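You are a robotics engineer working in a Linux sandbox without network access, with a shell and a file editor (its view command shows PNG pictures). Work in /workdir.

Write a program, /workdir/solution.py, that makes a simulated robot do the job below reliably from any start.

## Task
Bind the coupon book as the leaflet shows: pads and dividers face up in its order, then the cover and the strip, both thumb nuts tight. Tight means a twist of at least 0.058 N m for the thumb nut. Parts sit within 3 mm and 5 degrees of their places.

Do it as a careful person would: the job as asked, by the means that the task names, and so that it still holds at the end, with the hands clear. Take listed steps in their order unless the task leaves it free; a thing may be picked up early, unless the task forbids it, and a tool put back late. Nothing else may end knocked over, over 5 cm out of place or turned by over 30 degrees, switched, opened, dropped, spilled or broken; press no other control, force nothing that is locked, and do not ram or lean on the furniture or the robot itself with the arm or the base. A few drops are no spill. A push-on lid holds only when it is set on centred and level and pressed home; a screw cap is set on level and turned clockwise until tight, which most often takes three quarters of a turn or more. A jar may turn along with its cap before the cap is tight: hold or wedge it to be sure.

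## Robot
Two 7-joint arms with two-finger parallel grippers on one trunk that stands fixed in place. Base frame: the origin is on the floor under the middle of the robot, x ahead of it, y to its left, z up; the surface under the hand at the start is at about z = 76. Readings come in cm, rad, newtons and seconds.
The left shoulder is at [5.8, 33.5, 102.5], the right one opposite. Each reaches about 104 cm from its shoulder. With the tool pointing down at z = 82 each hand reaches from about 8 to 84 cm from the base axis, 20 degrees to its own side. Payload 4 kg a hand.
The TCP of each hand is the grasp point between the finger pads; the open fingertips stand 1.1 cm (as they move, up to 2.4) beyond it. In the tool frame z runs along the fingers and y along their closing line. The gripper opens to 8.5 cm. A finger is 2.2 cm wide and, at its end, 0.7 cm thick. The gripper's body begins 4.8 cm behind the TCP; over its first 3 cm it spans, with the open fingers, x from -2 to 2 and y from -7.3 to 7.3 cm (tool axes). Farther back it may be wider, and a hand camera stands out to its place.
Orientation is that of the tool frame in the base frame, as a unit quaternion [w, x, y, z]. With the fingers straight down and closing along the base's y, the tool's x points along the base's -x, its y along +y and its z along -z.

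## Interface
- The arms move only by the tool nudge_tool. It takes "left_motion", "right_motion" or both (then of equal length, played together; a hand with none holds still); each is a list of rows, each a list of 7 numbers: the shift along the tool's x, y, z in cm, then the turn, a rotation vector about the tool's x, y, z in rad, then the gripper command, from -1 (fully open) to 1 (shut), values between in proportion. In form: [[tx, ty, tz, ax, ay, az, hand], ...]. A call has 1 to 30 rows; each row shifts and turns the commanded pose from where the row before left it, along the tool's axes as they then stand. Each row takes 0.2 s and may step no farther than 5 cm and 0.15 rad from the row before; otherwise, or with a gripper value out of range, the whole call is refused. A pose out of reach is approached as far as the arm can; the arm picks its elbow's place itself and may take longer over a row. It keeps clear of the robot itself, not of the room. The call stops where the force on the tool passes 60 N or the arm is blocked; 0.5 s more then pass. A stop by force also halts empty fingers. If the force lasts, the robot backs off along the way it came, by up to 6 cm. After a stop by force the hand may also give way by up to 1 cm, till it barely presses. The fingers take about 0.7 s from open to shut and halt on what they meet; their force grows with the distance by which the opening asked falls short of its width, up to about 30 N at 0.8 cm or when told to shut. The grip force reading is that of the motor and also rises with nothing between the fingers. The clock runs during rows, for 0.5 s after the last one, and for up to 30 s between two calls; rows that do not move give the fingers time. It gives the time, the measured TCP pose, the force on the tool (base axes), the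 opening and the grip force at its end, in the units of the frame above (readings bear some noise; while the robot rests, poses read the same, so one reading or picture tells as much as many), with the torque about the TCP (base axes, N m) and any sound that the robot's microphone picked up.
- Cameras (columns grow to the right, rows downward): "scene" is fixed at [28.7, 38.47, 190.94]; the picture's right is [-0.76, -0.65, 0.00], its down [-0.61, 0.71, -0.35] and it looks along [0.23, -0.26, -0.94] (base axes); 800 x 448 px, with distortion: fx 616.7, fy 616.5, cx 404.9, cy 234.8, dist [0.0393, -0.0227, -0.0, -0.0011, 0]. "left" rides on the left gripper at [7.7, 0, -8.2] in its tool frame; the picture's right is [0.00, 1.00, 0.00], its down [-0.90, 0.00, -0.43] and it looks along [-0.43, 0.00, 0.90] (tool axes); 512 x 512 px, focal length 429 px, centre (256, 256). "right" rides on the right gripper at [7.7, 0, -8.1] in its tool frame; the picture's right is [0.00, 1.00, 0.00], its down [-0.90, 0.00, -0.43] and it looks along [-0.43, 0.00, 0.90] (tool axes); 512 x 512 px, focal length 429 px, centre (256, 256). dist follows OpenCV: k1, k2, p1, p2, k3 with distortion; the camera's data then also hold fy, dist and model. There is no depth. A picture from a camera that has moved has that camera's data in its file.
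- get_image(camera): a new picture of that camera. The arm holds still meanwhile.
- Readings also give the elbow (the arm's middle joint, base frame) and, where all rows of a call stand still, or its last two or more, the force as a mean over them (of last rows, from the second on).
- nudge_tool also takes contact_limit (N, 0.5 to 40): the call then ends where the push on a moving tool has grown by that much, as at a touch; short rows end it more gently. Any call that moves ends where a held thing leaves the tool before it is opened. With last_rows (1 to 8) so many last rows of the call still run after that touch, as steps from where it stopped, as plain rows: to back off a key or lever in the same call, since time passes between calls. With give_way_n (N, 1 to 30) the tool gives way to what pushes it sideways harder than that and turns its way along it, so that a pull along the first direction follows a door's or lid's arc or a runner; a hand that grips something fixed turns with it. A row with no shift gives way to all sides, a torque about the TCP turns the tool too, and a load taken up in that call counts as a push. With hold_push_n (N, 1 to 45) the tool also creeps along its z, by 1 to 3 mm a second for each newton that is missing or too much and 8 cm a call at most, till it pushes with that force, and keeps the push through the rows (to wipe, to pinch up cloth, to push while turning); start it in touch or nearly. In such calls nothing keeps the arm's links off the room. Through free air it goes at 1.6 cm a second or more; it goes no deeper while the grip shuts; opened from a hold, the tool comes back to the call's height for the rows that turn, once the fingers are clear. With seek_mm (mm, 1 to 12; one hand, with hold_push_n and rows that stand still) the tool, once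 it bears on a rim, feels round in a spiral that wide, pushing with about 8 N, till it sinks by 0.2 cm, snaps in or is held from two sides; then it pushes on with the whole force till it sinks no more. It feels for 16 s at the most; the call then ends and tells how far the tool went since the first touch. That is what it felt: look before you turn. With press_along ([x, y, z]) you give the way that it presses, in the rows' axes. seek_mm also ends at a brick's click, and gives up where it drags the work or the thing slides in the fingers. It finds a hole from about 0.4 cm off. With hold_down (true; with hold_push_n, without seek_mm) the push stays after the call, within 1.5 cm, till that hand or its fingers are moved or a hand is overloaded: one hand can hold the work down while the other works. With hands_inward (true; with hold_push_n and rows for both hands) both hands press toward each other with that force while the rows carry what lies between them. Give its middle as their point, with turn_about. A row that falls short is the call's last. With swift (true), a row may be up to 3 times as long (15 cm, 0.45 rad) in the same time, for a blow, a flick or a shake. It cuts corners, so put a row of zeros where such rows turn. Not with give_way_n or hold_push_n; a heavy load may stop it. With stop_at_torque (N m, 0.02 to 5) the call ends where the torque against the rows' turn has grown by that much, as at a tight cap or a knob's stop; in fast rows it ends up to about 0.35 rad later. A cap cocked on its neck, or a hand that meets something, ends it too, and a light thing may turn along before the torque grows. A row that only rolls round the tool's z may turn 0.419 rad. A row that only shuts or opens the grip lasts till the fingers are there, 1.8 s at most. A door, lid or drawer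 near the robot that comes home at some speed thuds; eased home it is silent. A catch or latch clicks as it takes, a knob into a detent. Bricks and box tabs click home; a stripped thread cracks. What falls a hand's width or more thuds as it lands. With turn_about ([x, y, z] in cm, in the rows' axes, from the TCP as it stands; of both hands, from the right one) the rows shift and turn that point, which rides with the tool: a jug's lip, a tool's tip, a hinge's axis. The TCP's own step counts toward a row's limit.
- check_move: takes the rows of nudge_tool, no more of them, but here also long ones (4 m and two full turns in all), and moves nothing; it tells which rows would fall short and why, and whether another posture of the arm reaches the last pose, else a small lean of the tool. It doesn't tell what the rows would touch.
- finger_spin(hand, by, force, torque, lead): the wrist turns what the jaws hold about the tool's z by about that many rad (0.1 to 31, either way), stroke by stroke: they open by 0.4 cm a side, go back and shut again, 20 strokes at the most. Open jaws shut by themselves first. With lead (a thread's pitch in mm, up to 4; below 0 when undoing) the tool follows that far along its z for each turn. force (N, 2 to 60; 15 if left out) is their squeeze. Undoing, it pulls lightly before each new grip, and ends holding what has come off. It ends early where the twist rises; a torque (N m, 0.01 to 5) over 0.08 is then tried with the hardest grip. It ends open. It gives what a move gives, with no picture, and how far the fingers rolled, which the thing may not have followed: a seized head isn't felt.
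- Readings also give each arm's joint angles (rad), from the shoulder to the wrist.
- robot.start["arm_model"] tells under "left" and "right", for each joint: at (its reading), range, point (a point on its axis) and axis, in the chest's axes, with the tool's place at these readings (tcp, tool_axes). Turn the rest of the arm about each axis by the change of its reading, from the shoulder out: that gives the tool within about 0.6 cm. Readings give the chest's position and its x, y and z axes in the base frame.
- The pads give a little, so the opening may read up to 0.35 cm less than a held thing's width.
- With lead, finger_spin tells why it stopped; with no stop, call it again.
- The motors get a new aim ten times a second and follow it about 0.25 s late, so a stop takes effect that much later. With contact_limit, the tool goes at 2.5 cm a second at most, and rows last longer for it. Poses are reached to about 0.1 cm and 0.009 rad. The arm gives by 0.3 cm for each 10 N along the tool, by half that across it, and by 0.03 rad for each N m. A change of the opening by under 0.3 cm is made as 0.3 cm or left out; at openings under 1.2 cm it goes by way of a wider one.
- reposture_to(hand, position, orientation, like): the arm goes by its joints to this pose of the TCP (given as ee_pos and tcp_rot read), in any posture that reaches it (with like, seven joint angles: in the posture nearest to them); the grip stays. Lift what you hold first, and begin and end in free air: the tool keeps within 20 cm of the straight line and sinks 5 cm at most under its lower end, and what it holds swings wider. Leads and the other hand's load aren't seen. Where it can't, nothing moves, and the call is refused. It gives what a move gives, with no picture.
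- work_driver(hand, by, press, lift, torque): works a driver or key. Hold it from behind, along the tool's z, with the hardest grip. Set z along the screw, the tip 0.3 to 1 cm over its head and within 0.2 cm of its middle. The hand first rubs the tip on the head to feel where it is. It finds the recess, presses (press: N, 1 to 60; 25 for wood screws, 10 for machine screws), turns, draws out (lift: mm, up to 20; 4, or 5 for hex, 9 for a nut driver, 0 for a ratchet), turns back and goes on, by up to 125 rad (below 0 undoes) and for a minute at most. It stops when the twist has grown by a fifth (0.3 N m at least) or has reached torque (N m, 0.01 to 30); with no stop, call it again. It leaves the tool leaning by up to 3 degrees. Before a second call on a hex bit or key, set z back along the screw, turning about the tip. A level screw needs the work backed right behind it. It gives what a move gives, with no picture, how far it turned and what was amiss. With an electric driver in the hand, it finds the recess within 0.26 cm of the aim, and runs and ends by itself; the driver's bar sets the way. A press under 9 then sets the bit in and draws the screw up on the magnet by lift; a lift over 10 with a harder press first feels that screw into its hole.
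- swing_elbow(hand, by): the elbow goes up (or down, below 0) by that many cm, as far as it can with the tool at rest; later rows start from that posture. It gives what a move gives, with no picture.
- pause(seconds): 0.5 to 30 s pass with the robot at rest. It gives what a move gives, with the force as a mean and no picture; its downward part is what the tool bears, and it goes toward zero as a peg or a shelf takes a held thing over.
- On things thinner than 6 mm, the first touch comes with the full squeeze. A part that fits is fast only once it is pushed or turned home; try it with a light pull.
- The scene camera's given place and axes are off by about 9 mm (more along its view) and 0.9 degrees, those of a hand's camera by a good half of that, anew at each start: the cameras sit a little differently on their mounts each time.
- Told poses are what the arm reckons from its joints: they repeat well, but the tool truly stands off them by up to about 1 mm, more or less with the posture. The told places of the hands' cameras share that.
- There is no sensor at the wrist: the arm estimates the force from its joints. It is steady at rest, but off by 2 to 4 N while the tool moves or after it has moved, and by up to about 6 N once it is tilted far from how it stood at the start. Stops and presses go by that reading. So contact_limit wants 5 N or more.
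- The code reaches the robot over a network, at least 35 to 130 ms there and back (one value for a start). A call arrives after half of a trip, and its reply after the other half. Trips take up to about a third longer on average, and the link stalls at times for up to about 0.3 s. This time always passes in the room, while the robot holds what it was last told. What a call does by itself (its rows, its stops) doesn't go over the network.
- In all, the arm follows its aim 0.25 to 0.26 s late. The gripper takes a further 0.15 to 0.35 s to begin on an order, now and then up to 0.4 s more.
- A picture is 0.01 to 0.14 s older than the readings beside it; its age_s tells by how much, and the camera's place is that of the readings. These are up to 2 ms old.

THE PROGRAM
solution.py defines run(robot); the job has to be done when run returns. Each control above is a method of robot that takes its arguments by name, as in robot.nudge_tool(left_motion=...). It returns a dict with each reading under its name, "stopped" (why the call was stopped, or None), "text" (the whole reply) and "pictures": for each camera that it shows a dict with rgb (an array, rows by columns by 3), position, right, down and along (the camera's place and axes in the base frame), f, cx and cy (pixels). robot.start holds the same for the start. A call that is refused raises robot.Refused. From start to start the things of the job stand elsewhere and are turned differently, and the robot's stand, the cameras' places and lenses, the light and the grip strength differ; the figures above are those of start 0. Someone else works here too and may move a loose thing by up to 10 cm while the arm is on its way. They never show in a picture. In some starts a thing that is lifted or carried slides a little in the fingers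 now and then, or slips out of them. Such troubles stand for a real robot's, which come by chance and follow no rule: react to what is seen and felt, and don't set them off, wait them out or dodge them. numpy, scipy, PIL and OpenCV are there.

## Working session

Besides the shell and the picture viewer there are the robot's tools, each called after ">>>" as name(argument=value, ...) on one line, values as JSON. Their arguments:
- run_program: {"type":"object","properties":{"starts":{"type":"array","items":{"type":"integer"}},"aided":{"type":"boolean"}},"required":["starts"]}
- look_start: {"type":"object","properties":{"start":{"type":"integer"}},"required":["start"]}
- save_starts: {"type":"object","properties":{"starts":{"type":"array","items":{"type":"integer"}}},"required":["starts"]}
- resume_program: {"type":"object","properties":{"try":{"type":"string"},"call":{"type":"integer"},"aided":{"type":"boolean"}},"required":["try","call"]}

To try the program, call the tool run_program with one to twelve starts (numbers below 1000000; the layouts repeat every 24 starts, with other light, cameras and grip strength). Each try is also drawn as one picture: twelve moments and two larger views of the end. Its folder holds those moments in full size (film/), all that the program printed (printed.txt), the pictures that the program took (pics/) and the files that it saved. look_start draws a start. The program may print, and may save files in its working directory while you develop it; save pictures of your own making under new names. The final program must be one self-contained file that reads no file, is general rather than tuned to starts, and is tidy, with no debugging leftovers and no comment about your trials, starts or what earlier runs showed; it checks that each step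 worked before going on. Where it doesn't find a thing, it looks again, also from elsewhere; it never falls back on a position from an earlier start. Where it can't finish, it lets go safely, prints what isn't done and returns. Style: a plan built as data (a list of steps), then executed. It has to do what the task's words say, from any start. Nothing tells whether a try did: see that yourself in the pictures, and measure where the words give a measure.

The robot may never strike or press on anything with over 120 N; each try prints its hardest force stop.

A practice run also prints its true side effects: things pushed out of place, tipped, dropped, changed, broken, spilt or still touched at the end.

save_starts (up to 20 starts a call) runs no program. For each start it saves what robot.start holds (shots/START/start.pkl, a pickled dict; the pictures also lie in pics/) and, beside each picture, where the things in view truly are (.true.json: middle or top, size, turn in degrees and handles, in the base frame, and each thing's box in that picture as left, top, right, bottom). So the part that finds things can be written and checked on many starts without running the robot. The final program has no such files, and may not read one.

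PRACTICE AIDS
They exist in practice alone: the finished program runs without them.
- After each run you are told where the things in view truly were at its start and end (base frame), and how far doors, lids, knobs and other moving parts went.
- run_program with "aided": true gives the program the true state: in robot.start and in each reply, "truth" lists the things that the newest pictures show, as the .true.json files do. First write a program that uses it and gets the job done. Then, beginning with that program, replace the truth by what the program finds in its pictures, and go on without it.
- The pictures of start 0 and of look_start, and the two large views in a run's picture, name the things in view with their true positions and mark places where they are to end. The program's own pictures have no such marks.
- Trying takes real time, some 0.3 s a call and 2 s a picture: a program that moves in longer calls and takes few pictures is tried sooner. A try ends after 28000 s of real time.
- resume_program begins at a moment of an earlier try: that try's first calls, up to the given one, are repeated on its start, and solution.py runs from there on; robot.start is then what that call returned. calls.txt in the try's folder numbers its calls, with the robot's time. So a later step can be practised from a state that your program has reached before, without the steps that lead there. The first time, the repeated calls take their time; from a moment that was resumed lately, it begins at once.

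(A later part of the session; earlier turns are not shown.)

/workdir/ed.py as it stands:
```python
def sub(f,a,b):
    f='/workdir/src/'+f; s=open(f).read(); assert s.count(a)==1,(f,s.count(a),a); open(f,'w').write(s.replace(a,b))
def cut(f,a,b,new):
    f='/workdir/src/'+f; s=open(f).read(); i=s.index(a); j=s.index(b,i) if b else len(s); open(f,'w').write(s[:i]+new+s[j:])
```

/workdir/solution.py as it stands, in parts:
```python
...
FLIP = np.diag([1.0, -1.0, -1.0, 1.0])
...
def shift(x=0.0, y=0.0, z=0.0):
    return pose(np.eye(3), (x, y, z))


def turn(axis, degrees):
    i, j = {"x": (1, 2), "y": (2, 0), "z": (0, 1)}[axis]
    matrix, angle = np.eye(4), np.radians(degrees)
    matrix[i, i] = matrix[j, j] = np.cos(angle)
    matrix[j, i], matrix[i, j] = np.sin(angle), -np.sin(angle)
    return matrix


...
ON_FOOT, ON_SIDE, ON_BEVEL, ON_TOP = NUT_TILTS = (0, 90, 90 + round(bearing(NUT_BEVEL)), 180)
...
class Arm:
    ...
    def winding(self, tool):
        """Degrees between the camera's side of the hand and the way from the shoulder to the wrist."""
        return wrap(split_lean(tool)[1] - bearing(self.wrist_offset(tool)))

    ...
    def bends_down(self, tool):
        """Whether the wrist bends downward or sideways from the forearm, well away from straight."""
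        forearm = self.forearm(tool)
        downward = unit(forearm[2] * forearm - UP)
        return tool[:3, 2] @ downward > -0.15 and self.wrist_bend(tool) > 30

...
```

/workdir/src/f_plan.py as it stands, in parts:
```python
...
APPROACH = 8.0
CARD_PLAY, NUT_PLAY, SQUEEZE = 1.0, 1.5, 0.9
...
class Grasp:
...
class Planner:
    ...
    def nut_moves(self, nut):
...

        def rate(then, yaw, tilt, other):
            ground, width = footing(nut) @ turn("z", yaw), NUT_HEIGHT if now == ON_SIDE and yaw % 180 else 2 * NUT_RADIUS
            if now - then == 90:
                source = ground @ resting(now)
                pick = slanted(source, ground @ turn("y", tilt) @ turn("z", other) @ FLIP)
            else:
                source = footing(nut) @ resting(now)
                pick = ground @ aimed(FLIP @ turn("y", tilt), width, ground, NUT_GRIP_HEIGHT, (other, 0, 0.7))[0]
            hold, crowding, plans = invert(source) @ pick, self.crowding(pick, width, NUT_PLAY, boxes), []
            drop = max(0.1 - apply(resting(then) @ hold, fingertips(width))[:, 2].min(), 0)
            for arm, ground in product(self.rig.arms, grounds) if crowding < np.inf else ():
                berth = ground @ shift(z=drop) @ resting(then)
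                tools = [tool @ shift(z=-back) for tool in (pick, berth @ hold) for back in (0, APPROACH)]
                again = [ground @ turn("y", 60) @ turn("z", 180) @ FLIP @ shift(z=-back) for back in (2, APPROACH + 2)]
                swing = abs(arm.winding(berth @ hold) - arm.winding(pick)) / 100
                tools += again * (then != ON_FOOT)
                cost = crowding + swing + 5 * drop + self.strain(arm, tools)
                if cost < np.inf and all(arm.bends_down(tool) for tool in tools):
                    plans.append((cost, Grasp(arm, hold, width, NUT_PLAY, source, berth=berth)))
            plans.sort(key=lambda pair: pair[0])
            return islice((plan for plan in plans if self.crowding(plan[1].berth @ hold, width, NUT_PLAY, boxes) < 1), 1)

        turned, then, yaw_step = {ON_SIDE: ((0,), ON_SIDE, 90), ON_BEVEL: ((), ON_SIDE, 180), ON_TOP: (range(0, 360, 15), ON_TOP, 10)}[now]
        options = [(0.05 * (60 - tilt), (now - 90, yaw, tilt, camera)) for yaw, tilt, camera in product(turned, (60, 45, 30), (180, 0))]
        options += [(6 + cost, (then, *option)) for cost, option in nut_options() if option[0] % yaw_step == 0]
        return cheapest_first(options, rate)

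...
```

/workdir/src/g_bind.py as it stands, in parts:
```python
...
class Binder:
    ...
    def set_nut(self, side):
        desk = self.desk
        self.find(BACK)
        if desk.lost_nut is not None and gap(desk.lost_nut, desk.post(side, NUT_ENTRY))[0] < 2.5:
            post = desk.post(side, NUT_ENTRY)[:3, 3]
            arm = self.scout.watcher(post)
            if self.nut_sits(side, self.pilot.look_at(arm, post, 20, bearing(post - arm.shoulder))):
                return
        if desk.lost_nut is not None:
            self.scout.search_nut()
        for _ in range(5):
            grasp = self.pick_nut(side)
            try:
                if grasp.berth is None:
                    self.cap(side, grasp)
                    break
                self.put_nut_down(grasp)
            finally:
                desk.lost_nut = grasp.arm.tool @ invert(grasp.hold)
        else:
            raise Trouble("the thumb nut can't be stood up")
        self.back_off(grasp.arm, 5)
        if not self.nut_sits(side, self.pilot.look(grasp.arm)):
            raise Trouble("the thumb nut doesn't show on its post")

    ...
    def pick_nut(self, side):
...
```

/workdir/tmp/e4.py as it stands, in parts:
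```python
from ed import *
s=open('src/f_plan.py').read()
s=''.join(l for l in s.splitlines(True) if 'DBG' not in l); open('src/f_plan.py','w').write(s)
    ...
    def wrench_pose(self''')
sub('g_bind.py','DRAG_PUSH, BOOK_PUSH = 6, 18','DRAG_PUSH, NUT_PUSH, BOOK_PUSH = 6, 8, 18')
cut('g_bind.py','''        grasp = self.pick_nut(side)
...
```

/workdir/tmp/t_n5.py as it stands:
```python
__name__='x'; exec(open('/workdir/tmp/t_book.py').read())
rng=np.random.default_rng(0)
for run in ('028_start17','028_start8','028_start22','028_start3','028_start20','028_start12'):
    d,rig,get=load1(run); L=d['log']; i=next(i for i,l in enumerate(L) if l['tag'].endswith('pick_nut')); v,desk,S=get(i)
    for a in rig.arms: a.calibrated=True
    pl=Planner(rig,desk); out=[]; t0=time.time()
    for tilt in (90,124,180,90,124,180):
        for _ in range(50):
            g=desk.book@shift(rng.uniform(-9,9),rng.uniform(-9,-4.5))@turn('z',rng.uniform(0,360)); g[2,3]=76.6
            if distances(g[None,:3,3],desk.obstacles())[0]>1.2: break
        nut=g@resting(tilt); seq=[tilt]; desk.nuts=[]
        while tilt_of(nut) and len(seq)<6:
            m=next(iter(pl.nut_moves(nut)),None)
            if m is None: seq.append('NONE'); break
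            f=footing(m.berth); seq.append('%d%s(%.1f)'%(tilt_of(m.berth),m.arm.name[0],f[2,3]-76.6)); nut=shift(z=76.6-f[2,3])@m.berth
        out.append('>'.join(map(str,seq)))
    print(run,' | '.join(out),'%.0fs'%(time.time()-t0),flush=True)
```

```bash
cd /workdir; PYTHONPATH=. python - <<'E'
from ed import *
cut('f_plan.py','''                again = [ground @ turn("y", 60)''','''            plans.sort(key''','''                again = [ground @ turn("y", 60) @ turn("z", 180) @ FLIP @ shift(z=-back) for back in (2, APPROACH + 2)]
                swing = abs(arm.winding(berth @ hold) - arm.winding(pick)) / 100
                cost = crowding + swing + 5 * drop + effort(arm, tools)
                if cost < np.inf and then != ON_FOOT:
                    cost += min(effort(arm, again), 5 if then < now else np.inf)
                if cost < np.inf:
                    plans.append((cost, Grasp(arm, hold, width, NUT_PLAY, source, berth=berth)))
''')
sub('f_plan.py','''        def rate(then, yaw, tilt, other):''','''        def effort(arm, tools):
            strain = self.strain(arm, tools)
            return strain if strain < np.inf and all(arm.bends_down(tool) for tool in tools) else np.inf

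        def rate(then, yaw, tilt, other):''')
sub('f_plan.py','options += [(6 + cost, (then','options += [(8 * (then == now) + cost, (then')
sub('g_bind.py','''        for _ in range(5):
            grasp = self.pick_nut(side)''','''        for _ in range(6):
            grasp = self.pick_nut(side)''')
E
sed -i "s/for run in (.*):$/for run in ('028_start17',):/" tmp/t_n5.py; timeout 200 python tmp/t_n5.py; cat tmp/x_none.py; echo 'DEV["limit"] = 12000' > tmp/x_none.py; ./mk.sh tmp/x_none.py; python -m pyflakes solution.py 2>/dev/null | head; cat /tmp/o1
```

```text
028_start17 90>0l(0.5) | 124>90r(-0.0)>0r(0.4) | 180>90r(0.1)>90r(-0.0)>0r(0.4) | 90>0l(0.6) | 124>90r(-0.0)>0r(0.4) | 180>90r(0.1)>90r(-0.0)>0r(0.4) 11s
2295 solution.py
028_start12 [(0, 0.03), (0, 0.12)] 6s n 0
028_start16 [(0, 0.03), (0, 0.04)] 5s n 0
028_start19 [(0, 0.08), (0, 0.12)] 6s n 1
028_start21 [(0, 0.08), (0, 0.06)] 5s n 2
028_start23 [(0, 0.04), (0, 0.12)] 5s n 1
028_start8 [(0, 0.11), (0, 0.07)] 5s n 0
029_start10 [(0, 0.05), (0, 0.07)] 5s n 14
029_start15 [(0, 0.12), (0, 0.11)] 5s n 8
029_start17 [(0, 0.06), (0, 0.05)] 12s n 10
029_start22 [(0, 0.03), (0, 0.04)] 6s n 11
029_start8 [(0, 0.09), (0, 0.03)] 4s n 14
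```

>>> run_program(starts=[8,16,17,19,21,22,5,0,4,9,13,18], aided=true)

```text
start 8: the program ran to its end; ended at 1082 s after 704 calls; force stops 0; side effects: none; picture: runs/031_start8/film.png
truly, at the start (base frame, cm): blue coupon pad middle [40.0, 23.0, 77.7], turned -90.0 degrees; teal tab divider middle [40.0, 58.4, 77.5], turned -90.0 degrees; green coupon pad middle [48.7, 75.5, 77.7], turned -90.0 degrees; brown tab divider middle [48.7, 5.9, 77.5], turned -90.0 degrees; yellow coupon pad middle [40.0, 6.5, 77.7], turned -90.0 degrees; red tab divider middle [31.3, 74.9, 77.5], turned -90.0 degrees; orange coupon pad middle [31.3, 59.0, 77.7], turned -90.0 degrees; white tab divider middle [48.7, 22.4, 77.5], turned -90.0 degrees; pink coupon pad middle [40.0, 75.5, 77.7], turned -90.0 degrees; floral front cover middle [31.3, 23.0, 77.5], turned -90.0 degrees; binding strip middle [48.7, 59.0, 77.5], turned -90.0 degrees; thumb nut middle [31.2, 31.9, 77.2], turned -76.0 degrees; thumb nut middle [50.5, 41.9, 77.2], turned 140.0 degrees; box lid middle [62.0, 4.0, 85.7], turned -90.0 degrees; long marker cap middle [62.1, 73.2, 77.5], turned 83.0 degrees; back cover middle [44.5, 41.0, 79.3], turned -90.0 degrees
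truly, at the end (base frame, cm): blue coupon pad middle [46.4, 40.8, 77.2], turned -106.0 degrees; teal tab divider middle [46.2, 40.3, 77.6], turned -106.0 degrees; green coupon pad middle [46.4, 40.8, 77.9], turned -106.0 degrees; brown tab divider middle [46.2, 40.3, 78.3], turned -106.0 degrees; yellow coupon pad middle [46.4, 40.8, 78.7], turned -106.0 degrees; red tab divider middle [46.2, 40.2, 79.1], turned -106.0 degrees; orange coupon pad middle [46.4, 40.8, 79.5], turned -106.0 degrees; white tab divider middle [46.2, 40.2, 79.8], turned -106.0 degrees; pink coupon pad middle [46.3, 40.7, 80.2], turned -106.0 degrees; floral front cover middle [46.4, 40.8, 80.6], turned -106.0 degrees; binding strip middle [48.1, 40.3, 80.9], turned -105.0 degrees; thumb nut middle [47.0, 36.4, 81.7], turned 127.0 degrees; thumb nut middle [49.2, 44.1, 81.7], turned 170.0 degrees; grey work board middle [39.5, 41.0, 76.7], turned -90.0 degrees; back cover middle [46.3, 40.8, 79.3], turned -106.0 degrees
truly, parts that move: top right drawer cabinet drawer slides from 0 (shut) to 315 (open) mm: 0 at the start, 0 to 0 on the way, 0 at the end; lemon print bag clip lever turns from 0 (shut) to 20 (open) degrees: -0 at the start, -0 to -0 on the way, -0 at the end
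While setting on the left thumb nut: the thumb nut has left the fingers.
While tightening the left thumb nut: the thumb nut doesn't get tight.
While tightening the left thumb nut: the book is not where it was.
While tightening the right thumb nut: the book is not where it was.
The coupon book is bound.

start 16: the program ran to its end; ended at 1132 s after 759 calls; force stops 0; side effects: none; picture: runs/031_start16/film.png
truly, at the start (base frame, cm): blue coupon pad middle [40.0, 23.0, 77.7], turned -90.0 degrees; teal tab divider middle [40.0, 58.4, 77.5], turned -90.0 degrees; green coupon pad middle [48.7, 75.5, 77.7], turned -90.0 degrees; brown tab divider middle [48.7, 5.9, 77.5], turned -90.0 degrees; yellow coupon pad middle [40.0, 6.5, 77.7], turned -90.0 degrees; red tab divider middle [31.3, 74.9, 77.5], turned -90.0 degrees; orange coupon pad middle [31.3, 59.0, 77.7], turned -90.0 degrees; white tab divider middle [48.7, 22.4, 77.5], turned -90.0 degrees; pink coupon pad middle [40.0, 75.5, 77.7], turned -90.0 degrees; floral front cover middle [31.3, 23.0, 77.5], turned -90.0 degrees; binding strip middle [48.7, 59.0, 77.5], turned -90.0 degrees; thumb nut middle [38.9, 44.6, 77.2], turned -71.0 degrees; thumb nut middle [27.1, 39.9, 77.2], turned -32.0 degrees; box lid middle [62.0, 4.0, 85.7], turned -90.0 degrees; back cover middle [44.5, 41.0, 79.3], turned -90.0 degrees; grey work board middle [39.5, 41.0, 76.7], turned -90.0 degrees
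truly, at the end (base frame, cm): blue coupon pad middle [47.0, 41.0, 77.2], turned -111.0 degrees; teal tab divider middle [46.9, 40.4, 77.6], turned -111.0 degrees; green coupon pad middle [47.0, 41.0, 77.9], turned -111.0 degrees; brown tab divider middle [46.8, 40.4, 78.3], turned -111.0 degrees; yellow coupon pad middle [47.0, 41.0, 78.7], turned -111.0 degrees; red tab divider middle [46.8, 40.4, 79.1], turned -111.0 degrees; orange coupon pad middle [47.0, 41.0, 79.5], turned -112.0 degrees; white tab divider middle [46.8, 40.4, 79.8], turned -111.0 degrees; pink coupon pad middle [47.1, 41.0, 80.2], turned -111.0 degrees; floral front cover middle [47.1, 41.0, 80.6], turned -111.0 degrees; binding strip middle [48.7, 40.3, 80.9], turned -111.0 degrees; thumb nut middle [50.2, 44.0, 81.7], turned -21.0 degrees; thumb nut middle [47.3, 36.6, 81.7], turned 119.0 degrees; grey work board middle [39.6, 41.1, 76.7], turned -90.0 degrees; back cover middle [47.0, 41.0, 79.3], turned -111.0 degrees
truly, parts that move: lemon print bag clip lever turns from 0 (shut) to 20 (open) degrees: -0 at the start, -0 to -0 on the way, -0 at the end; top right drawer cabinet drawer slides from 0 (shut) to 315 (open) mm: 0 at the start, 0 to 0 on the way, 0 at the end
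While tightening the left thumb nut: the thumb nut doesn't get tight.
While tightening the left thumb nut: the book is not where it was.
While tightening the right thumb nut: the thumb nut doesn't get tight.
The coupon book is bound.

start 17: the program ran to its end; ended at 488 s after 245 calls; force stops 0; side effects: none; picture: runs/031_start17/film.png
truly, at the start (base frame, cm): blue coupon pad middle [40.0, 18.0, 77.7], turned -90.0 degrees; teal tab divider middle [40.0, 53.4, 77.5], turned -90.0 degrees; green coupon pad middle [48.7, 70.5, 77.7], turned -90.0 degrees; brown tab divider middle [48.7, 0.9, 77.5], turned -90.0 degrees; yellow coupon pad middle [40.0, 1.5, 77.7], turned -90.0 degrees; red tab divider middle [31.3, 69.9, 77.5], turned -90.0 degrees; orange coupon pad middle [31.3, 54.0, 77.7], turned -90.0 degrees; white tab divider middle [48.7, 17.4, 77.5], turned -90.0 degrees; pink coupon pad middle [40.0, 70.5, 77.7], turned -90.0 degrees; floral front cover middle [31.3, 18.0, 77.5], turned -90.0 degrees; binding strip middle [48.7, 54.0, 77.5], turned -90.0 degrees; thumb nut middle [37.4, 38.1, 77.2], turned 117.0 degrees; thumb nut middle [28.6, 5.7, 77.2], turned -148.0 degrees; box lid middle [62.0, -1.0, 85.7], turned -90.0 degrees; book leaflet middle [62.6, 35.9, 89.3], turned -90.0 degrees; back cover middle [44.5, 36.0, 79.3], turned -90.0 degrees
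truly, at the end (base frame, cm): blue coupon pad middle [44.5, 35.9, 77.2], turned -89.0 degrees; teal tab divider middle [44.5, 35.4, 77.6], turned -89.0 degrees; green coupon pad middle [44.5, 36.0, 77.9], turned -89.0 degrees; brown tab divider middle [44.5, 35.3, 78.3], turned -89.0 degrees; yellow coupon pad middle [44.5, 36.0, 78.7], turned -89.0 degrees; red tab divider middle [44.5, 35.4, 79.1], turned -89.0 degrees; orange coupon pad middle [44.5, 36.0, 79.4], turned -89.0 degrees; white tab divider middle [40.0, 32.8, 78.5], turned -92.0 degrees; pink coupon pad middle [40.0, 70.5, 77.7], turned -90.0 degrees; floral front cover middle [31.3, 18.0, 77.5], turned -90.0 degrees; binding strip middle [48.7, 54.0, 77.5], turned -90.0 degrees; thumb nut middle [37.4, 38.1, 77.2], turned 117.0 degrees; thumb nut middle [28.6, 5.7, 77.2], turned -148.0 degrees; grey work board middle [39.5, 36.0, 76.7], turned -90.0 degrees; back cover middle [44.5, 36.0, 79.3], turned -89.0 degrees
truly, parts that move: top right drawer cabinet drawer slides from 0 (shut) to 315 (open) mm: 0 at the start, 0 to 0 on the way, 0 at the end; lemon print bag clip lever turns from 0 (shut) to 20 (open) degrees: -0 at the start, -0 to -0 on the way, -0 at the end
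While laying the white divider on the posts: the white divider has left the fingers.
While laying the white divider on the posts: the white divider can neither be taken nor slid.
While laying the white divider on the posts: the white divider can neither be taken nor slid.
While laying the white divider on the posts: the white divider can neither be taken nor slid.
While laying the white divider on the posts: the white divider can neither be taken nor slid.
While laying the white divider on the posts: the white divider can neither be taken nor slid.
While laying the white divider on the posts: the white divider can neither be taken nor slid.
While laying the white divider on the posts: the white divider can neither be taken nor slid.
While laying the white divider on the posts: the white divider can neither be taken nor slid.
While laying the white divider on the posts: the white divider can neither be taken nor slid.
Not done: laying the white divider on the posts; laying the pink pad on the posts; laying the front cover on the posts; laying the binding strip on the posts; setting on the left thumb nut; setting on the right thumb nut; tightening the left thumb nut; tightening the right thumb nut.

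start 19: the program ran to its end; ended at 879 s after 506 calls; force stops 0; side effects: none; picture: runs/031_start19/film.png
truly, at the start (base frame, cm): blue coupon pad middle [51.6, -4.9, 77.7], turned -135.0 degrees; teal tab divider middle [76.6, 20.1, 77.5], turned -135.0 degrees; green coupon pad middle [94.9, 26.0, 77.7], turned -135.0 degrees; brown tab divider middle [45.7, -23.2, 77.5], turned -135.0 degrees; yellow coupon pad middle [40.0, -16.6, 77.7], turned -135.0 degrees; red tab divider middle [82.2, 37.9, 77.5], turned -135.0 degrees; orange coupon pad middle [70.9, 26.7, 77.7], turned -135.0 degrees; white tab divider middle [57.3, -11.5, 77.5], turned -135.0 degrees; pink coupon pad middle [88.7, 32.2, 77.7], turned -135.0 degrees; floral front cover middle [45.5, 1.2, 77.5], turned -135.0 degrees; binding strip middle [83.2, 14.4, 77.5], turned -135.0 degrees; thumb nut middle [60.2, 6.4, 77.2], turned -135.0 degrees; thumb nut middle [52.5, 12.4, 77.2], turned -90.0 degrees; box lid middle [53.7, -33.9, 85.7], turned -135.0 degrees; gift box middle [53.7, -33.9, 80.8], turned -135.0 degrees; grey work board middle [64.0, 8.1, 76.7], turned -135.0 degrees
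truly, at the end (base frame, cm): blue coupon pad middle [67.8, 4.6, 77.2], turned -139.0 degrees; teal tab divider middle [67.3, 4.2, 77.6], turned -139.0 degrees; green coupon pad middle [67.8, 4.6, 77.9], turned -139.0 degrees; brown tab divider middle [67.3, 4.2, 78.3], turned -139.0 degrees; yellow coupon pad middle [67.8, 4.6, 78.7], turned -139.0 degrees; red tab divider middle [67.3, 4.2, 79.1], turned -140.0 degrees; orange coupon pad middle [67.8, 4.6, 79.5], turned -139.0 degrees; white tab divider middle [67.3, 4.2, 79.8], turned -139.0 degrees; pink coupon pad middle [67.8, 4.6, 80.2], turned -139.0 degrees; floral front cover middle [67.8, 4.6, 80.6], turned -140.0 degrees; binding strip middle [68.9, 3.2, 80.9], turned -139.0 degrees; thumb nut middle [72.0, 5.9, 81.7], turned -143.0 degrees; thumb nut middle [65.9, 0.6, 81.7], turned -90.0 degrees; box lid middle [53.7, -33.9, 85.7], turned -135.0 degrees
truly, parts that move: top right drawer cabinet drawer slides from 0 (shut) to 315 (open) mm: 0 at the start, 0 to 0 on the way, 0 at the end; lemon print bag clip lever turns from 0 (shut) to 20 (open) degrees: -0 at the start, -0 to -0 on the way, -0 at the end
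While setting on the left thumb nut: the thumb nut has left the fingers.
The coupon book is bound.

start 21: the program ran to its end; ended at 938 s after 553 calls; force stops 0; side effects: none; picture: runs/031_start21/film.png
truly, at the start (base frame, cm): blue coupon pad middle [51.6, -4.9, 77.7], turned -135.0 degrees; teal tab divider middle [76.6, 20.1, 77.5], turned -135.0 degrees; green coupon pad middle [94.9, 26.0, 77.7], turned -135.0 degrees; brown tab divider middle [45.7, -23.2, 77.5], turned -135.0 degrees; yellow coupon pad middle [40.0, -16.6, 77.7], turned -135.0 degrees; red tab divider middle [82.2, 37.9, 77.5], turned -135.0 degrees; orange coupon pad middle [70.9, 26.7, 77.7], turned -135.0 degrees; white tab divider middle [57.3, -11.5, 77.5], turned -135.0 degrees; pink coupon pad middle [88.7, 32.2, 77.7], turned -135.0 degrees; floral front cover middle [45.5, 1.2, 77.5], turned -135.0 degrees; binding strip middle [83.2, 14.4, 77.5], turned -135.0 degrees; thumb nut middle [51.1, 9.3, 77.2], turned -63.0 degrees; thumb nut middle [60.7, 20.9, 77.2], turned -88.0 degrees; box lid middle [53.7, -33.9, 85.7], turned -135.0 degrees; grey work board middle [64.0, 8.1, 76.7], turned -135.0 degrees; gift box middle [53.7, -33.9, 80.8], turned -135.0 degrees
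truly, at the end (base frame, cm): blue coupon pad middle [67.6, 4.7, 77.2], turned -137.0 degrees; teal tab divider middle [67.2, 4.3, 77.6], turned -137.0 degrees; green coupon pad middle [67.7, 4.7, 77.9], turned -136.0 degrees; brown tab divider middle [67.2, 4.3, 78.3], turned -137.0 degrees; yellow coupon pad middle [67.7, 4.7, 78.7], turned -137.0 degrees; red tab divider middle [67.2, 4.3, 79.1], turned -136.0 degrees; orange coupon pad middle [67.7, 4.8, 79.5], turned -137.0 degrees; white tab divider middle [67.2, 4.3, 79.8], turned -136.0 degrees; pink coupon pad middle [67.7, 4.8, 80.2], turned -136.0 degrees; floral front cover middle [67.7, 4.8, 80.7], turned -136.0 degrees; binding strip middle [68.9, 3.5, 80.9], turned -136.0 degrees; thumb nut middle [71.8, 6.2, 81.7], turned 34.0 degrees; thumb nut middle [66.0, 0.7, 81.7], turned -22.0 degrees; box lid middle [53.7, -33.9, 85.7], turned -135.0 degrees
truly, parts that move: top right drawer cabinet drawer slides from 0 (shut) to 315 (open) mm: 0 at the start, 0 to 0 on the way, 0 at the end; lemon print bag clip lever turns from 0 (shut) to 20 (open) degrees: -0 at the start, -0 to -0 on the way, -0 at the end; embosser lever turns from -22 (shut) to 2 (open) degrees: -22 at the start, -22 to -22 on the way, -22 at the end; grey floral bag clip lever turns from 0 (shut) to 20 (open) degrees: -0 at the start, -0 to -0 on the way, -0 at the end
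While setting on the left thumb nut: the book is not where it was.
While setting on the left thumb nut: the book is not where it was.
The coupon book is bound.

start 22: the program ran to its end; ended at 863 s after 514 calls; force stops 0; side effects: none; picture: runs/031_start22/film.png
truly, at the start (base frame, cm): blue coupon pad middle [45.0, 18.0, 77.7], turned -90.0 degrees; teal tab divider middle [45.0, 53.4, 77.5], turned -90.0 degrees; green coupon pad middle [53.7, 70.5, 77.7], turned -90.0 degrees; brown tab divider middle [53.7, 0.9, 77.5], turned -90.0 degrees; yellow coupon pad middle [45.0, 1.5, 77.7], turned -90.0 degrees; red tab divider middle [36.3, 69.9, 77.5], turned -90.0 degrees; orange coupon pad middle [36.3, 54.0, 77.7], turned -90.0 degrees; white tab divider middle [53.7, 17.4, 77.5], turned -90.0 degrees; pink coupon pad middle [45.0, 70.5, 77.7], turned -90.0 degrees; floral front cover middle [36.3, 18.0, 77.5], turned -90.0 degrees; binding strip middle [53.7, 54.0, 77.5], turned -90.0 degrees; thumb nut middle [44.5, 43.9, 77.2], turned -165.0 degrees; thumb nut middle [33.1, 28.2, 77.2], turned 135.0 degrees; long marker cap middle [67.1, 68.2, 77.5], turned 83.0 degrees; box lid middle [67.0, -1.0, 85.7], turned -90.0 degrees; back cover middle [49.5, 36.0, 79.3], turned -90.0 degrees
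truly, at the end (base frame, cm): blue coupon pad middle [51.5, 35.7, 77.2], turned -105.0 degrees; teal tab divider middle [51.3, 35.1, 77.6], turned -105.0 degrees; green coupon pad middle [51.5, 35.7, 77.9], turned -106.0 degrees; brown tab divider middle [51.3, 35.2, 78.3], turned -105.0 degrees; yellow coupon pad middle [51.5, 35.7, 78.7], turned -106.0 degrees; red tab divider middle [51.4, 35.2, 79.1], turned -105.0 degrees; orange coupon pad middle [51.5, 35.7, 79.5], turned -105.0 degrees; white tab divider middle [51.4, 35.1, 79.8], turned -105.0 degrees; pink coupon pad middle [51.5, 35.7, 80.2], turned -105.0 degrees; floral front cover middle [51.5, 35.7, 80.6], turned -105.0 degrees; binding strip middle [53.3, 35.3, 80.9], turned -105.0 degrees; thumb nut middle [54.3, 39.1, 81.7], turned -122.0 degrees; thumb nut middle [52.2, 31.4, 81.7], turned -20.0 degrees; grey work board middle [44.5, 36.0, 76.7], turned -90.0 degrees
truly, parts that move: top right drawer cabinet drawer slides from 0 (shut) to 315 (open) mm: 0 at the start, 0 to 0 on the way, 0 at the end; lemon print bag clip lever turns from 0 (shut) to 20 (open) degrees: -0 at the start, -0 to -0 on the way, -0 at the end
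While laying the teal divider on the posts: the teal divider has left the fingers.
While laying the brown divider on the posts: the brown divider has left the fingers.
The coupon book is bound.

start 5: the program ran to its end; ended at 972 s after 545 calls; force stops 0; side effects: none; picture: runs/031_start5/film.png
truly, at the start (base frame, cm): blue coupon pad middle [51.6, 2.1, 77.7], turned -135.0 degrees; teal tab divider middle [76.6, 27.2, 77.5], turned -135.0 degrees; green coupon pad middle [94.9, 33.1, 77.7], turned -135.0 degrees; brown tab divider middle [45.7, -16.1, 77.5], turned -135.0 degrees; yellow coupon pad middle [40.0, -9.5, 77.7], turned -135.0 degrees; red tab divider middle [82.2, 45.0, 77.5], turned -135.0 degrees; orange coupon pad middle [70.9, 33.7, 77.7], turned -135.0 degrees; white tab divider middle [57.3, -4.4, 77.5], turned -135.0 degrees; pink coupon pad middle [88.7, 39.3, 77.7], turned -135.0 degrees; floral front cover middle [45.5, 8.3, 77.5], turned -135.0 degrees; binding strip middle [83.2, 21.4, 77.5], turned -135.0 degrees; thumb nut middle [72.9, 9.8, 77.2], turned 157.0 degrees; thumb nut middle [60.7, 13.9, 77.2], turned -152.0 degrees; box lid middle [53.7, -26.9, 85.7], turned -135.0 degrees; gift box middle [53.7, -26.9, 80.8], turned -135.0 degrees; blue card offcut middle [66.4, -19.8, 76.0], turned -73.0 degrees
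truly, at the end (base frame, cm): blue coupon pad middle [67.7, 12.0, 77.2], turned -137.0 degrees; teal tab divider middle [67.3, 11.6, 77.6], turned -137.0 degrees; green coupon pad middle [67.7, 12.0, 77.9], turned -137.0 degrees; brown tab divider middle [67.3, 11.6, 78.3], turned -137.0 degrees; yellow coupon pad middle [67.7, 12.0, 78.7], turned -137.0 degrees; red tab divider middle [67.2, 11.6, 79.1], turned -137.0 degrees; orange coupon pad middle [67.7, 12.0, 79.5], turned -137.0 degrees; white tab divider middle [67.2, 11.6, 79.8], turned -137.0 degrees; pink coupon pad middle [67.6, 12.0, 80.2], turned -137.0 degrees; floral front cover middle [67.7, 12.1, 80.7], turned -137.0 degrees; binding strip middle [68.9, 10.7, 80.9], turned -137.0 degrees; thumb nut middle [71.8, 13.4, 81.7], turned -120.0 degrees; thumb nut middle [66.0, 8.0, 81.7], turned -136.0 degrees
truly, parts that move: top right drawer cabinet drawer slides from 0 (shut) to 315 (open) mm: 0 at the start, 0 to 0 on the way, 0 at the end; lemon print bag clip lever turns from 0 (shut) to 20 (open) degrees: -0 at the start, -0 to -0 on the way, -0 at the end
While laying the brown divider on the posts: the fingers missed the brown divider.
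While setting on the left thumb nut: the fingers missed the thumb nut.
While setting on the left thumb nut: the fingers missed the thumb nut.
While setting on the left thumb nut: the fingers missed the thumb nut.
The coupon book is bound.

start 0: the program ran to its end; ended at 845 s after 477 calls; force stops 0; side effects: none; picture: runs/031_start0/film.png
truly, at the start (base frame, cm): blue coupon pad middle [48.1, -8.5, 77.7], turned -135.0 degrees; teal tab divider middle [73.1, 16.5, 77.5], turned -135.0 degrees; green coupon pad middle [91.4, 22.5, 77.7], turned -135.0 degrees; brown tab divider middle [42.1, -26.7, 77.5], turned -135.0 degrees; yellow coupon pad middle [36.4, -20.2, 77.7], turned -135.0 degrees; red tab divider middle [78.6, 34.4, 77.5], turned -135.0 degrees; orange coupon pad middle [67.4, 23.1, 77.7], turned -135.0 degrees; white tab divider middle [53.8, -15.1, 77.5], turned -135.0 degrees; pink coupon pad middle [85.2, 28.6, 77.7], turned -135.0 degrees; floral front cover middle [41.9, -2.3, 77.5], turned -135.0 degrees; binding strip middle [79.7, 10.8, 77.5], turned -135.0 degrees; thumb nut middle [54.2, 0.6, 77.2], turned -37.0 degrees; thumb nut middle [61.2, 6.7, 77.2], turned 180.0 degrees; box lid middle [50.2, -37.5, 85.7], turned -135.0 degrees; gift box middle [50.2, -37.5, 80.8], turned -135.0 degrees; blue card offcut middle [62.9, -30.4, 76.0], turned -73.0 degrees
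truly, at the end (base frame, cm): blue coupon pad middle [64.3, 1.1, 77.2], turned -138.0 degrees; teal tab divider middle [63.9, 0.7, 77.6], turned -138.0 degrees; green coupon pad middle [64.3, 1.1, 77.9], turned -138.0 degrees; brown tab divider middle [63.9, 0.7, 78.3], turned -138.0 degrees; yellow coupon pad middle [64.3, 1.1, 78.7], turned -138.0 degrees; red tab divider middle [63.8, 0.7, 79.1], turned -138.0 degrees; orange coupon pad middle [64.3, 1.1, 79.5], turned -138.0 degrees; white tab divider middle [63.9, 0.7, 79.8], turned -138.0 degrees; pink coupon pad middle [64.4, 1.2, 80.2], turned -139.0 degrees; floral front cover middle [64.4, 1.2, 80.7], turned -139.0 degrees; binding strip middle [65.5, -0.2, 80.9], turned -138.0 degrees; thumb nut middle [62.5, -2.9, 81.7], turned 37.0 degrees; thumb nut middle [68.5, 2.5, 81.7], turned -107.0 degrees; box lid middle [50.2, -37.5, 85.7], turned -135.0 degrees; gift box middle [50.2, -37.5, 80.8], turned -135.0 degrees
truly, parts that move: top right drawer cabinet drawer slides from 0 (shut) to 315 (open) mm: 0 at the start, 0 to 0 on the way, 0 at the end; lemon print bag clip lever turns from 0 (shut) to 20 (open) degrees: -0 at the start, -0 to -0 on the way, -0 at the end
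While laying the white divider on the posts: the white divider has left the fingers.
The coupon book is bound.

start 4: the program ran to its end; ended at 952 s after 524 calls; force stops 1, the hardest at 60 N; side effects: none; picture: runs/031_start4/film.png
truly, at the start (base frame, cm): blue coupon pad middle [48.1, -15.6, 77.7], turned -135.0 degrees; teal tab divider middle [73.1, 9.5, 77.5], turned -135.0 degrees; green coupon pad middle [91.4, 15.4, 77.7], turned -135.0 degrees; brown tab divider middle [42.1, -33.8, 77.5], turned -135.0 degrees; yellow coupon pad middle [36.4, -27.2, 77.7], turned -135.0 degrees; red tab divider middle [78.6, 27.3, 77.5], turned -135.0 degrees; orange coupon pad middle [67.4, 16.1, 77.7], turned -135.0 degrees; white tab divider middle [53.8, -22.1, 77.5], turned -135.0 degrees; pink coupon pad middle [85.2, 21.6, 77.7], turned -135.0 degrees; floral front cover middle [41.9, -9.4, 77.5], turned -135.0 degrees; binding strip middle [79.7, 3.7, 77.5], turned -135.0 degrees; thumb nut middle [57.1, 8.2, 77.2], turned -101.0 degrees; thumb nut middle [68.9, -8.1, 77.2], turned 53.0 degrees; box lid middle [50.2, -44.5, 85.7], turned -135.0 degrees; gift box middle [50.2, -44.5, 80.8], turned -135.0 degrees; grey work board middle [60.5, -2.5, 76.7], turned -135.0 degrees
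truly, at the end (base frame, cm): blue coupon pad middle [64.0, -6.1, 77.2], turned -139.0 degrees; teal tab divider middle [63.6, -6.5, 77.6], turned -139.0 degrees; green coupon pad middle [64.0, -6.1, 77.9], turned -139.0 degrees; brown tab divider middle [63.6, -6.5, 78.3], turned -138.0 degrees; yellow coupon pad middle [64.0, -6.1, 78.7], turned -139.0 degrees; red tab divider middle [63.5, -6.5, 79.1], turned -139.0 degrees; orange coupon pad middle [64.0, -6.1, 79.5], turned -139.0 degrees; white tab divider middle [63.6, -6.5, 79.8], turned -139.0 degrees; pink coupon pad middle [64.0, -6.1, 80.2], turned -139.0 degrees; floral front cover middle [64.1, -6.0, 80.6], turned -139.0 degrees; binding strip middle [65.2, -7.4, 80.9], turned -139.0 degrees; thumb nut middle [62.2, -10.0, 81.7], turned -102.0 degrees; thumb nut middle [68.2, -4.8, 81.7], turned 143.0 degrees; box lid middle [50.2, -44.5, 85.7], turned -135.0 degrees; gift box middle [50.2, -44.5, 80.8], turned -135.0 degrees
truly, parts that move: embosser lever turns from -22 (shut) to 2 (open) degrees: -22 at the start, -22 to -22 on the way, -22 at the end; lemon print bag clip lever turns from 0 (shut) to 20 (open) degrees: -0 at the start, -0 to -0 on the way, -0 at the end
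While laying the brown divider on the posts: the fingers missed the brown divider.
While laying the pink pad on the posts: the pink pad has left the fingers.
The coupon book is bound.

start 9: the program ran to its end; ended at 814 s after 485 calls; force stops 0; side effects: none; picture: runs/031_start9/film.png
truly, at the start (base frame, cm): blue coupon pad middle [40.0, 18.0, 77.7], turned -90.0 degrees; teal tab divider middle [40.0, 53.4, 77.5], turned -90.0 degrees; green coupon pad middle [48.7, 70.5, 77.7], turned -90.0 degrees; brown tab divider middle [48.7, 0.9, 77.5], turned -90.0 degrees; yellow coupon pad middle [40.0, 1.5, 77.7], turned -90.0 degrees; red tab divider middle [31.3, 69.9, 77.5], turned -90.0 degrees; orange coupon pad middle [31.3, 54.0, 77.7], turned -90.0 degrees; white tab divider middle [48.7, 17.4, 77.5], turned -90.0 degrees; pink coupon pad middle [40.0, 70.5, 77.7], turned -90.0 degrees; floral front cover middle [31.3, 18.0, 77.5], turned -90.0 degrees; binding strip middle [48.7, 54.0, 77.5], turned -90.0 degrees; thumb nut middle [36.3, 36.4, 77.2], turned 120.0 degrees; thumb nut middle [36.3, 29.2, 77.2], turned 47.0 degrees; box lid middle [62.0, -1.0, 85.7], turned -90.0 degrees; gift box middle [62.0, -1.0, 80.8], turned -90.0 degrees; blue card offcut middle [66.0, 13.0, 76.0], turned -28.0 degrees
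truly, at the end (base frame, cm): blue coupon pad middle [46.0, 36.0, 77.2], turned -101.0 degrees; teal tab divider middle [45.9, 35.5, 77.6], turned -101.0 degrees; green coupon pad middle [46.0, 36.0, 77.9], turned -101.0 degrees; brown tab divider middle [45.9, 35.4, 78.3], turned -101.0 degrees; yellow coupon pad middle [46.0, 36.1, 78.7], turned -101.0 degrees; red tab divider middle [45.9, 35.5, 79.1], turned -101.0 degrees; orange coupon pad middle [46.0, 36.0, 79.5], turned -101.0 degrees; white tab divider middle [45.9, 35.5, 79.8], turned -101.0 degrees; pink coupon pad middle [46.0, 36.1, 80.2], turned -101.0 degrees; floral front cover middle [46.1, 36.1, 80.6], turned -101.0 degrees; binding strip middle [47.8, 35.7, 80.9], turned -100.0 degrees; thumb nut middle [48.5, 39.6, 81.7], turned -177.0 degrees; thumb nut middle [47.0, 31.7, 81.7], turned -124.0 degrees; grey work board middle [39.5, 36.0, 76.7], turned -90.0 degrees; back cover middle [46.0, 36.0, 79.3], turned -101.0 degrees
truly, parts that move: top right drawer cabinet drawer slides from 0 (shut) to 315 (open) mm: 0 at the start, 0 to 0 on the way, 0 at the end; lemon print bag clip lever turns from 0 (shut) to 20 (open) degrees: -0 at the start, -0 to -0 on the way, -0 at the end
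The coupon book is bound.

start 13: the program ran to its end; ended at 1005 s after 634 calls; force stops 0; side effects: none; picture: runs/031_start13/film.png
truly, at the start (base frame, cm): blue coupon pad middle [40.0, 18.0, 77.7], turned -90.0 degrees; teal tab divider middle [40.0, 53.4, 77.5], turned -90.0 degrees; green coupon pad middle [48.7, 70.5, 77.7], turned -90.0 degrees; brown tab divider middle [48.7, 0.9, 77.5], turned -90.0 degrees; yellow coupon pad middle [40.0, 1.5, 77.7], turned -90.0 degrees; red tab divider middle [31.3, 69.9, 77.5], turned -90.0 degrees; orange coupon pad middle [31.3, 54.0, 77.7], turned -90.0 degrees; white tab divider middle [48.7, 17.4, 77.5], turned -90.0 degrees; pink coupon pad middle [40.0, 70.5, 77.7], turned -90.0 degrees; floral front cover middle [31.3, 18.0, 77.5], turned -90.0 degrees; binding strip middle [48.7, 54.0, 77.5], turned -90.0 degrees; thumb nut middle [49.2, 26.9, 77.2], turned 89.0 degrees; box lid middle [62.0, -1.0, 85.7], turned -90.0 degrees; long marker cap middle [62.1, 68.2, 77.5], turned 83.0 degrees; lilac crystal pen middle [65.5, 69.8, 77.4], turned 85.0 degrees; white pencil middle [67.5, 68.7, 77.4], turned 83.0 degrees
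truly, at the end (base frame, cm): blue coupon pad middle [46.7, 36.1, 77.2], turned -108.0 degrees; teal tab divider middle [46.5, 35.6, 77.6], turned -108.0 degrees; green coupon pad middle [46.6, 36.1, 77.9], turned -108.0 degrees; brown tab divider middle [46.4, 35.6, 78.3], turned -108.0 degrees; yellow coupon pad middle [46.6, 36.1, 78.7], turned -108.0 degrees; red tab divider middle [46.4, 35.5, 79.1], turned -108.0 degrees; orange coupon pad middle [46.6, 36.1, 79.5], turned -108.0 degrees; white tab divider middle [46.4, 35.5, 79.8], turned -108.0 degrees; pink coupon pad middle [46.7, 36.2, 80.2], turned -108.0 degrees; floral front cover middle [46.7, 36.2, 80.6], turned -108.0 degrees; binding strip middle [48.3, 35.5, 80.9], turned -107.0 degrees; thumb nut middle [49.6, 39.4, 81.7], turned 167.0 degrees; thumb nut middle [47.1, 31.8, 81.7], turned -55.0 degrees; grey work board middle [39.5, 36.1, 76.7], turned -90.0 degrees; back cover middle [46.6, 36.1, 79.3], turned -108.0 degrees
truly, parts that move: top right drawer cabinet drawer slides from 0 (shut) to 315 (open) mm: 0 at the start, 0 to 0 on the way, 0 at the end; lemon print bag clip lever turns from 0 (shut) to 20 (open) degrees: -0 at the start, -0 to -0 on the way, -0 at the end; embosser lever turns from -22 (shut) to 2 (open) degrees: -22 at the start, -22 to -22 on the way, -22 at the end; grey floral bag clip lever turns from 0 (shut) to 20 (open) degrees: -0 at the start, -0 to -0 on the way, -0 at the end
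While tightening the right thumb nut: the thumb nut doesn't get tight.
While tightening the right thumb nut: the book is not where it was.
The coupon book is bound.

start 18: the program ran to its end; ended at 1129 s after 724 calls; force stops 0; side effects: none; picture: runs/031_start18/film.png
truly, at the start (base frame, cm): blue coupon pad middle [45.0, 18.0, 77.7], turned -90.0 degrees; teal tab divider middle [45.0, 53.4, 77.5], turned -90.0 degrees; green coupon pad middle [53.7, 70.5, 77.7], turned -90.0 degrees; brown tab divider middle [53.7, 0.9, 77.5], turned -90.0 degrees; yellow coupon pad middle [45.0, 1.5, 77.7], turned -90.0 degrees; red tab divider middle [36.3, 69.9, 77.5], turned -90.0 degrees; orange coupon pad middle [36.3, 54.0, 77.7], turned -90.0 degrees; white tab divider middle [53.7, 17.4, 77.5], turned -90.0 degrees; pink coupon pad middle [45.0, 70.5, 77.7], turned -90.0 degrees; floral front cover middle [36.3, 18.0, 77.5], turned -90.0 degrees; binding strip middle [53.7, 54.0, 77.5], turned -90.0 degrees; thumb nut middle [32.9, 41.3, 77.2], turned -43.0 degrees; thumb nut middle [41.8, 40.4, 77.2], turned -117.0 degrees; box lid middle [67.0, -1.0, 85.7], turned -90.0 degrees; gift box middle [67.0, -1.0, 80.8], turned -90.0 degrees; grey work board middle [44.5, 36.0, 76.7], turned -90.0 degrees
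truly, at the end (base frame, cm): blue coupon pad middle [51.2, 36.8, 77.2], turned -99.0 degrees; teal tab divider middle [51.1, 36.3, 77.6], turned -99.0 degrees; green coupon pad middle [51.3, 36.7, 77.9], turned -99.0 degrees; brown tab divider middle [51.2, 36.3, 78.3], turned -99.0 degrees; yellow coupon pad middle [51.3, 36.8, 78.7], turned -99.0 degrees; red tab divider middle [51.2, 36.3, 79.1], turned -99.0 degrees; orange coupon pad middle [51.3, 36.8, 79.5], turned -99.0 degrees; white tab divider middle [51.2, 36.2, 79.8], turned -99.0 degrees; pink coupon pad middle [51.2, 36.9, 80.2], turned -99.0 degrees; floral front cover middle [51.3, 36.9, 80.6], turned -99.0 degrees; binding strip middle [53.0, 36.6, 80.9], turned -99.0 degrees; thumb nut middle [52.4, 32.6, 81.7], turned 158.0 degrees; thumb nut middle [53.7, 40.5, 81.7], turned -14.0 degrees; grey work board middle [44.5, 36.1, 76.7], turned -90.0 degrees; back cover middle [51.2, 36.8, 79.3], turned -99.0 degrees
truly, parts that move: lemon print bag clip lever turns from 0 (shut) to 20 (open) degrees: -0 at the start, -0 to -0 on the way, -0 at the end; top right drawer cabinet drawer slides from 0 (shut) to 315 (open) mm: 0 at the start, 0 to 0 on the way, 0 at the end; grey floral bag clip lever turns from 0 (shut) to 20 (open) degrees: -0 at the start, -0 to -0 on the way, -0 at the end
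While setting on the left thumb nut: the thumb nut has left the fingers.
While tightening the left thumb nut: the thumb nut doesn't get tight.
While tightening the right thumb nut: the book is not where it was.
While tightening the right thumb nut: the book is not where it was.
The coupon book is bound.
```

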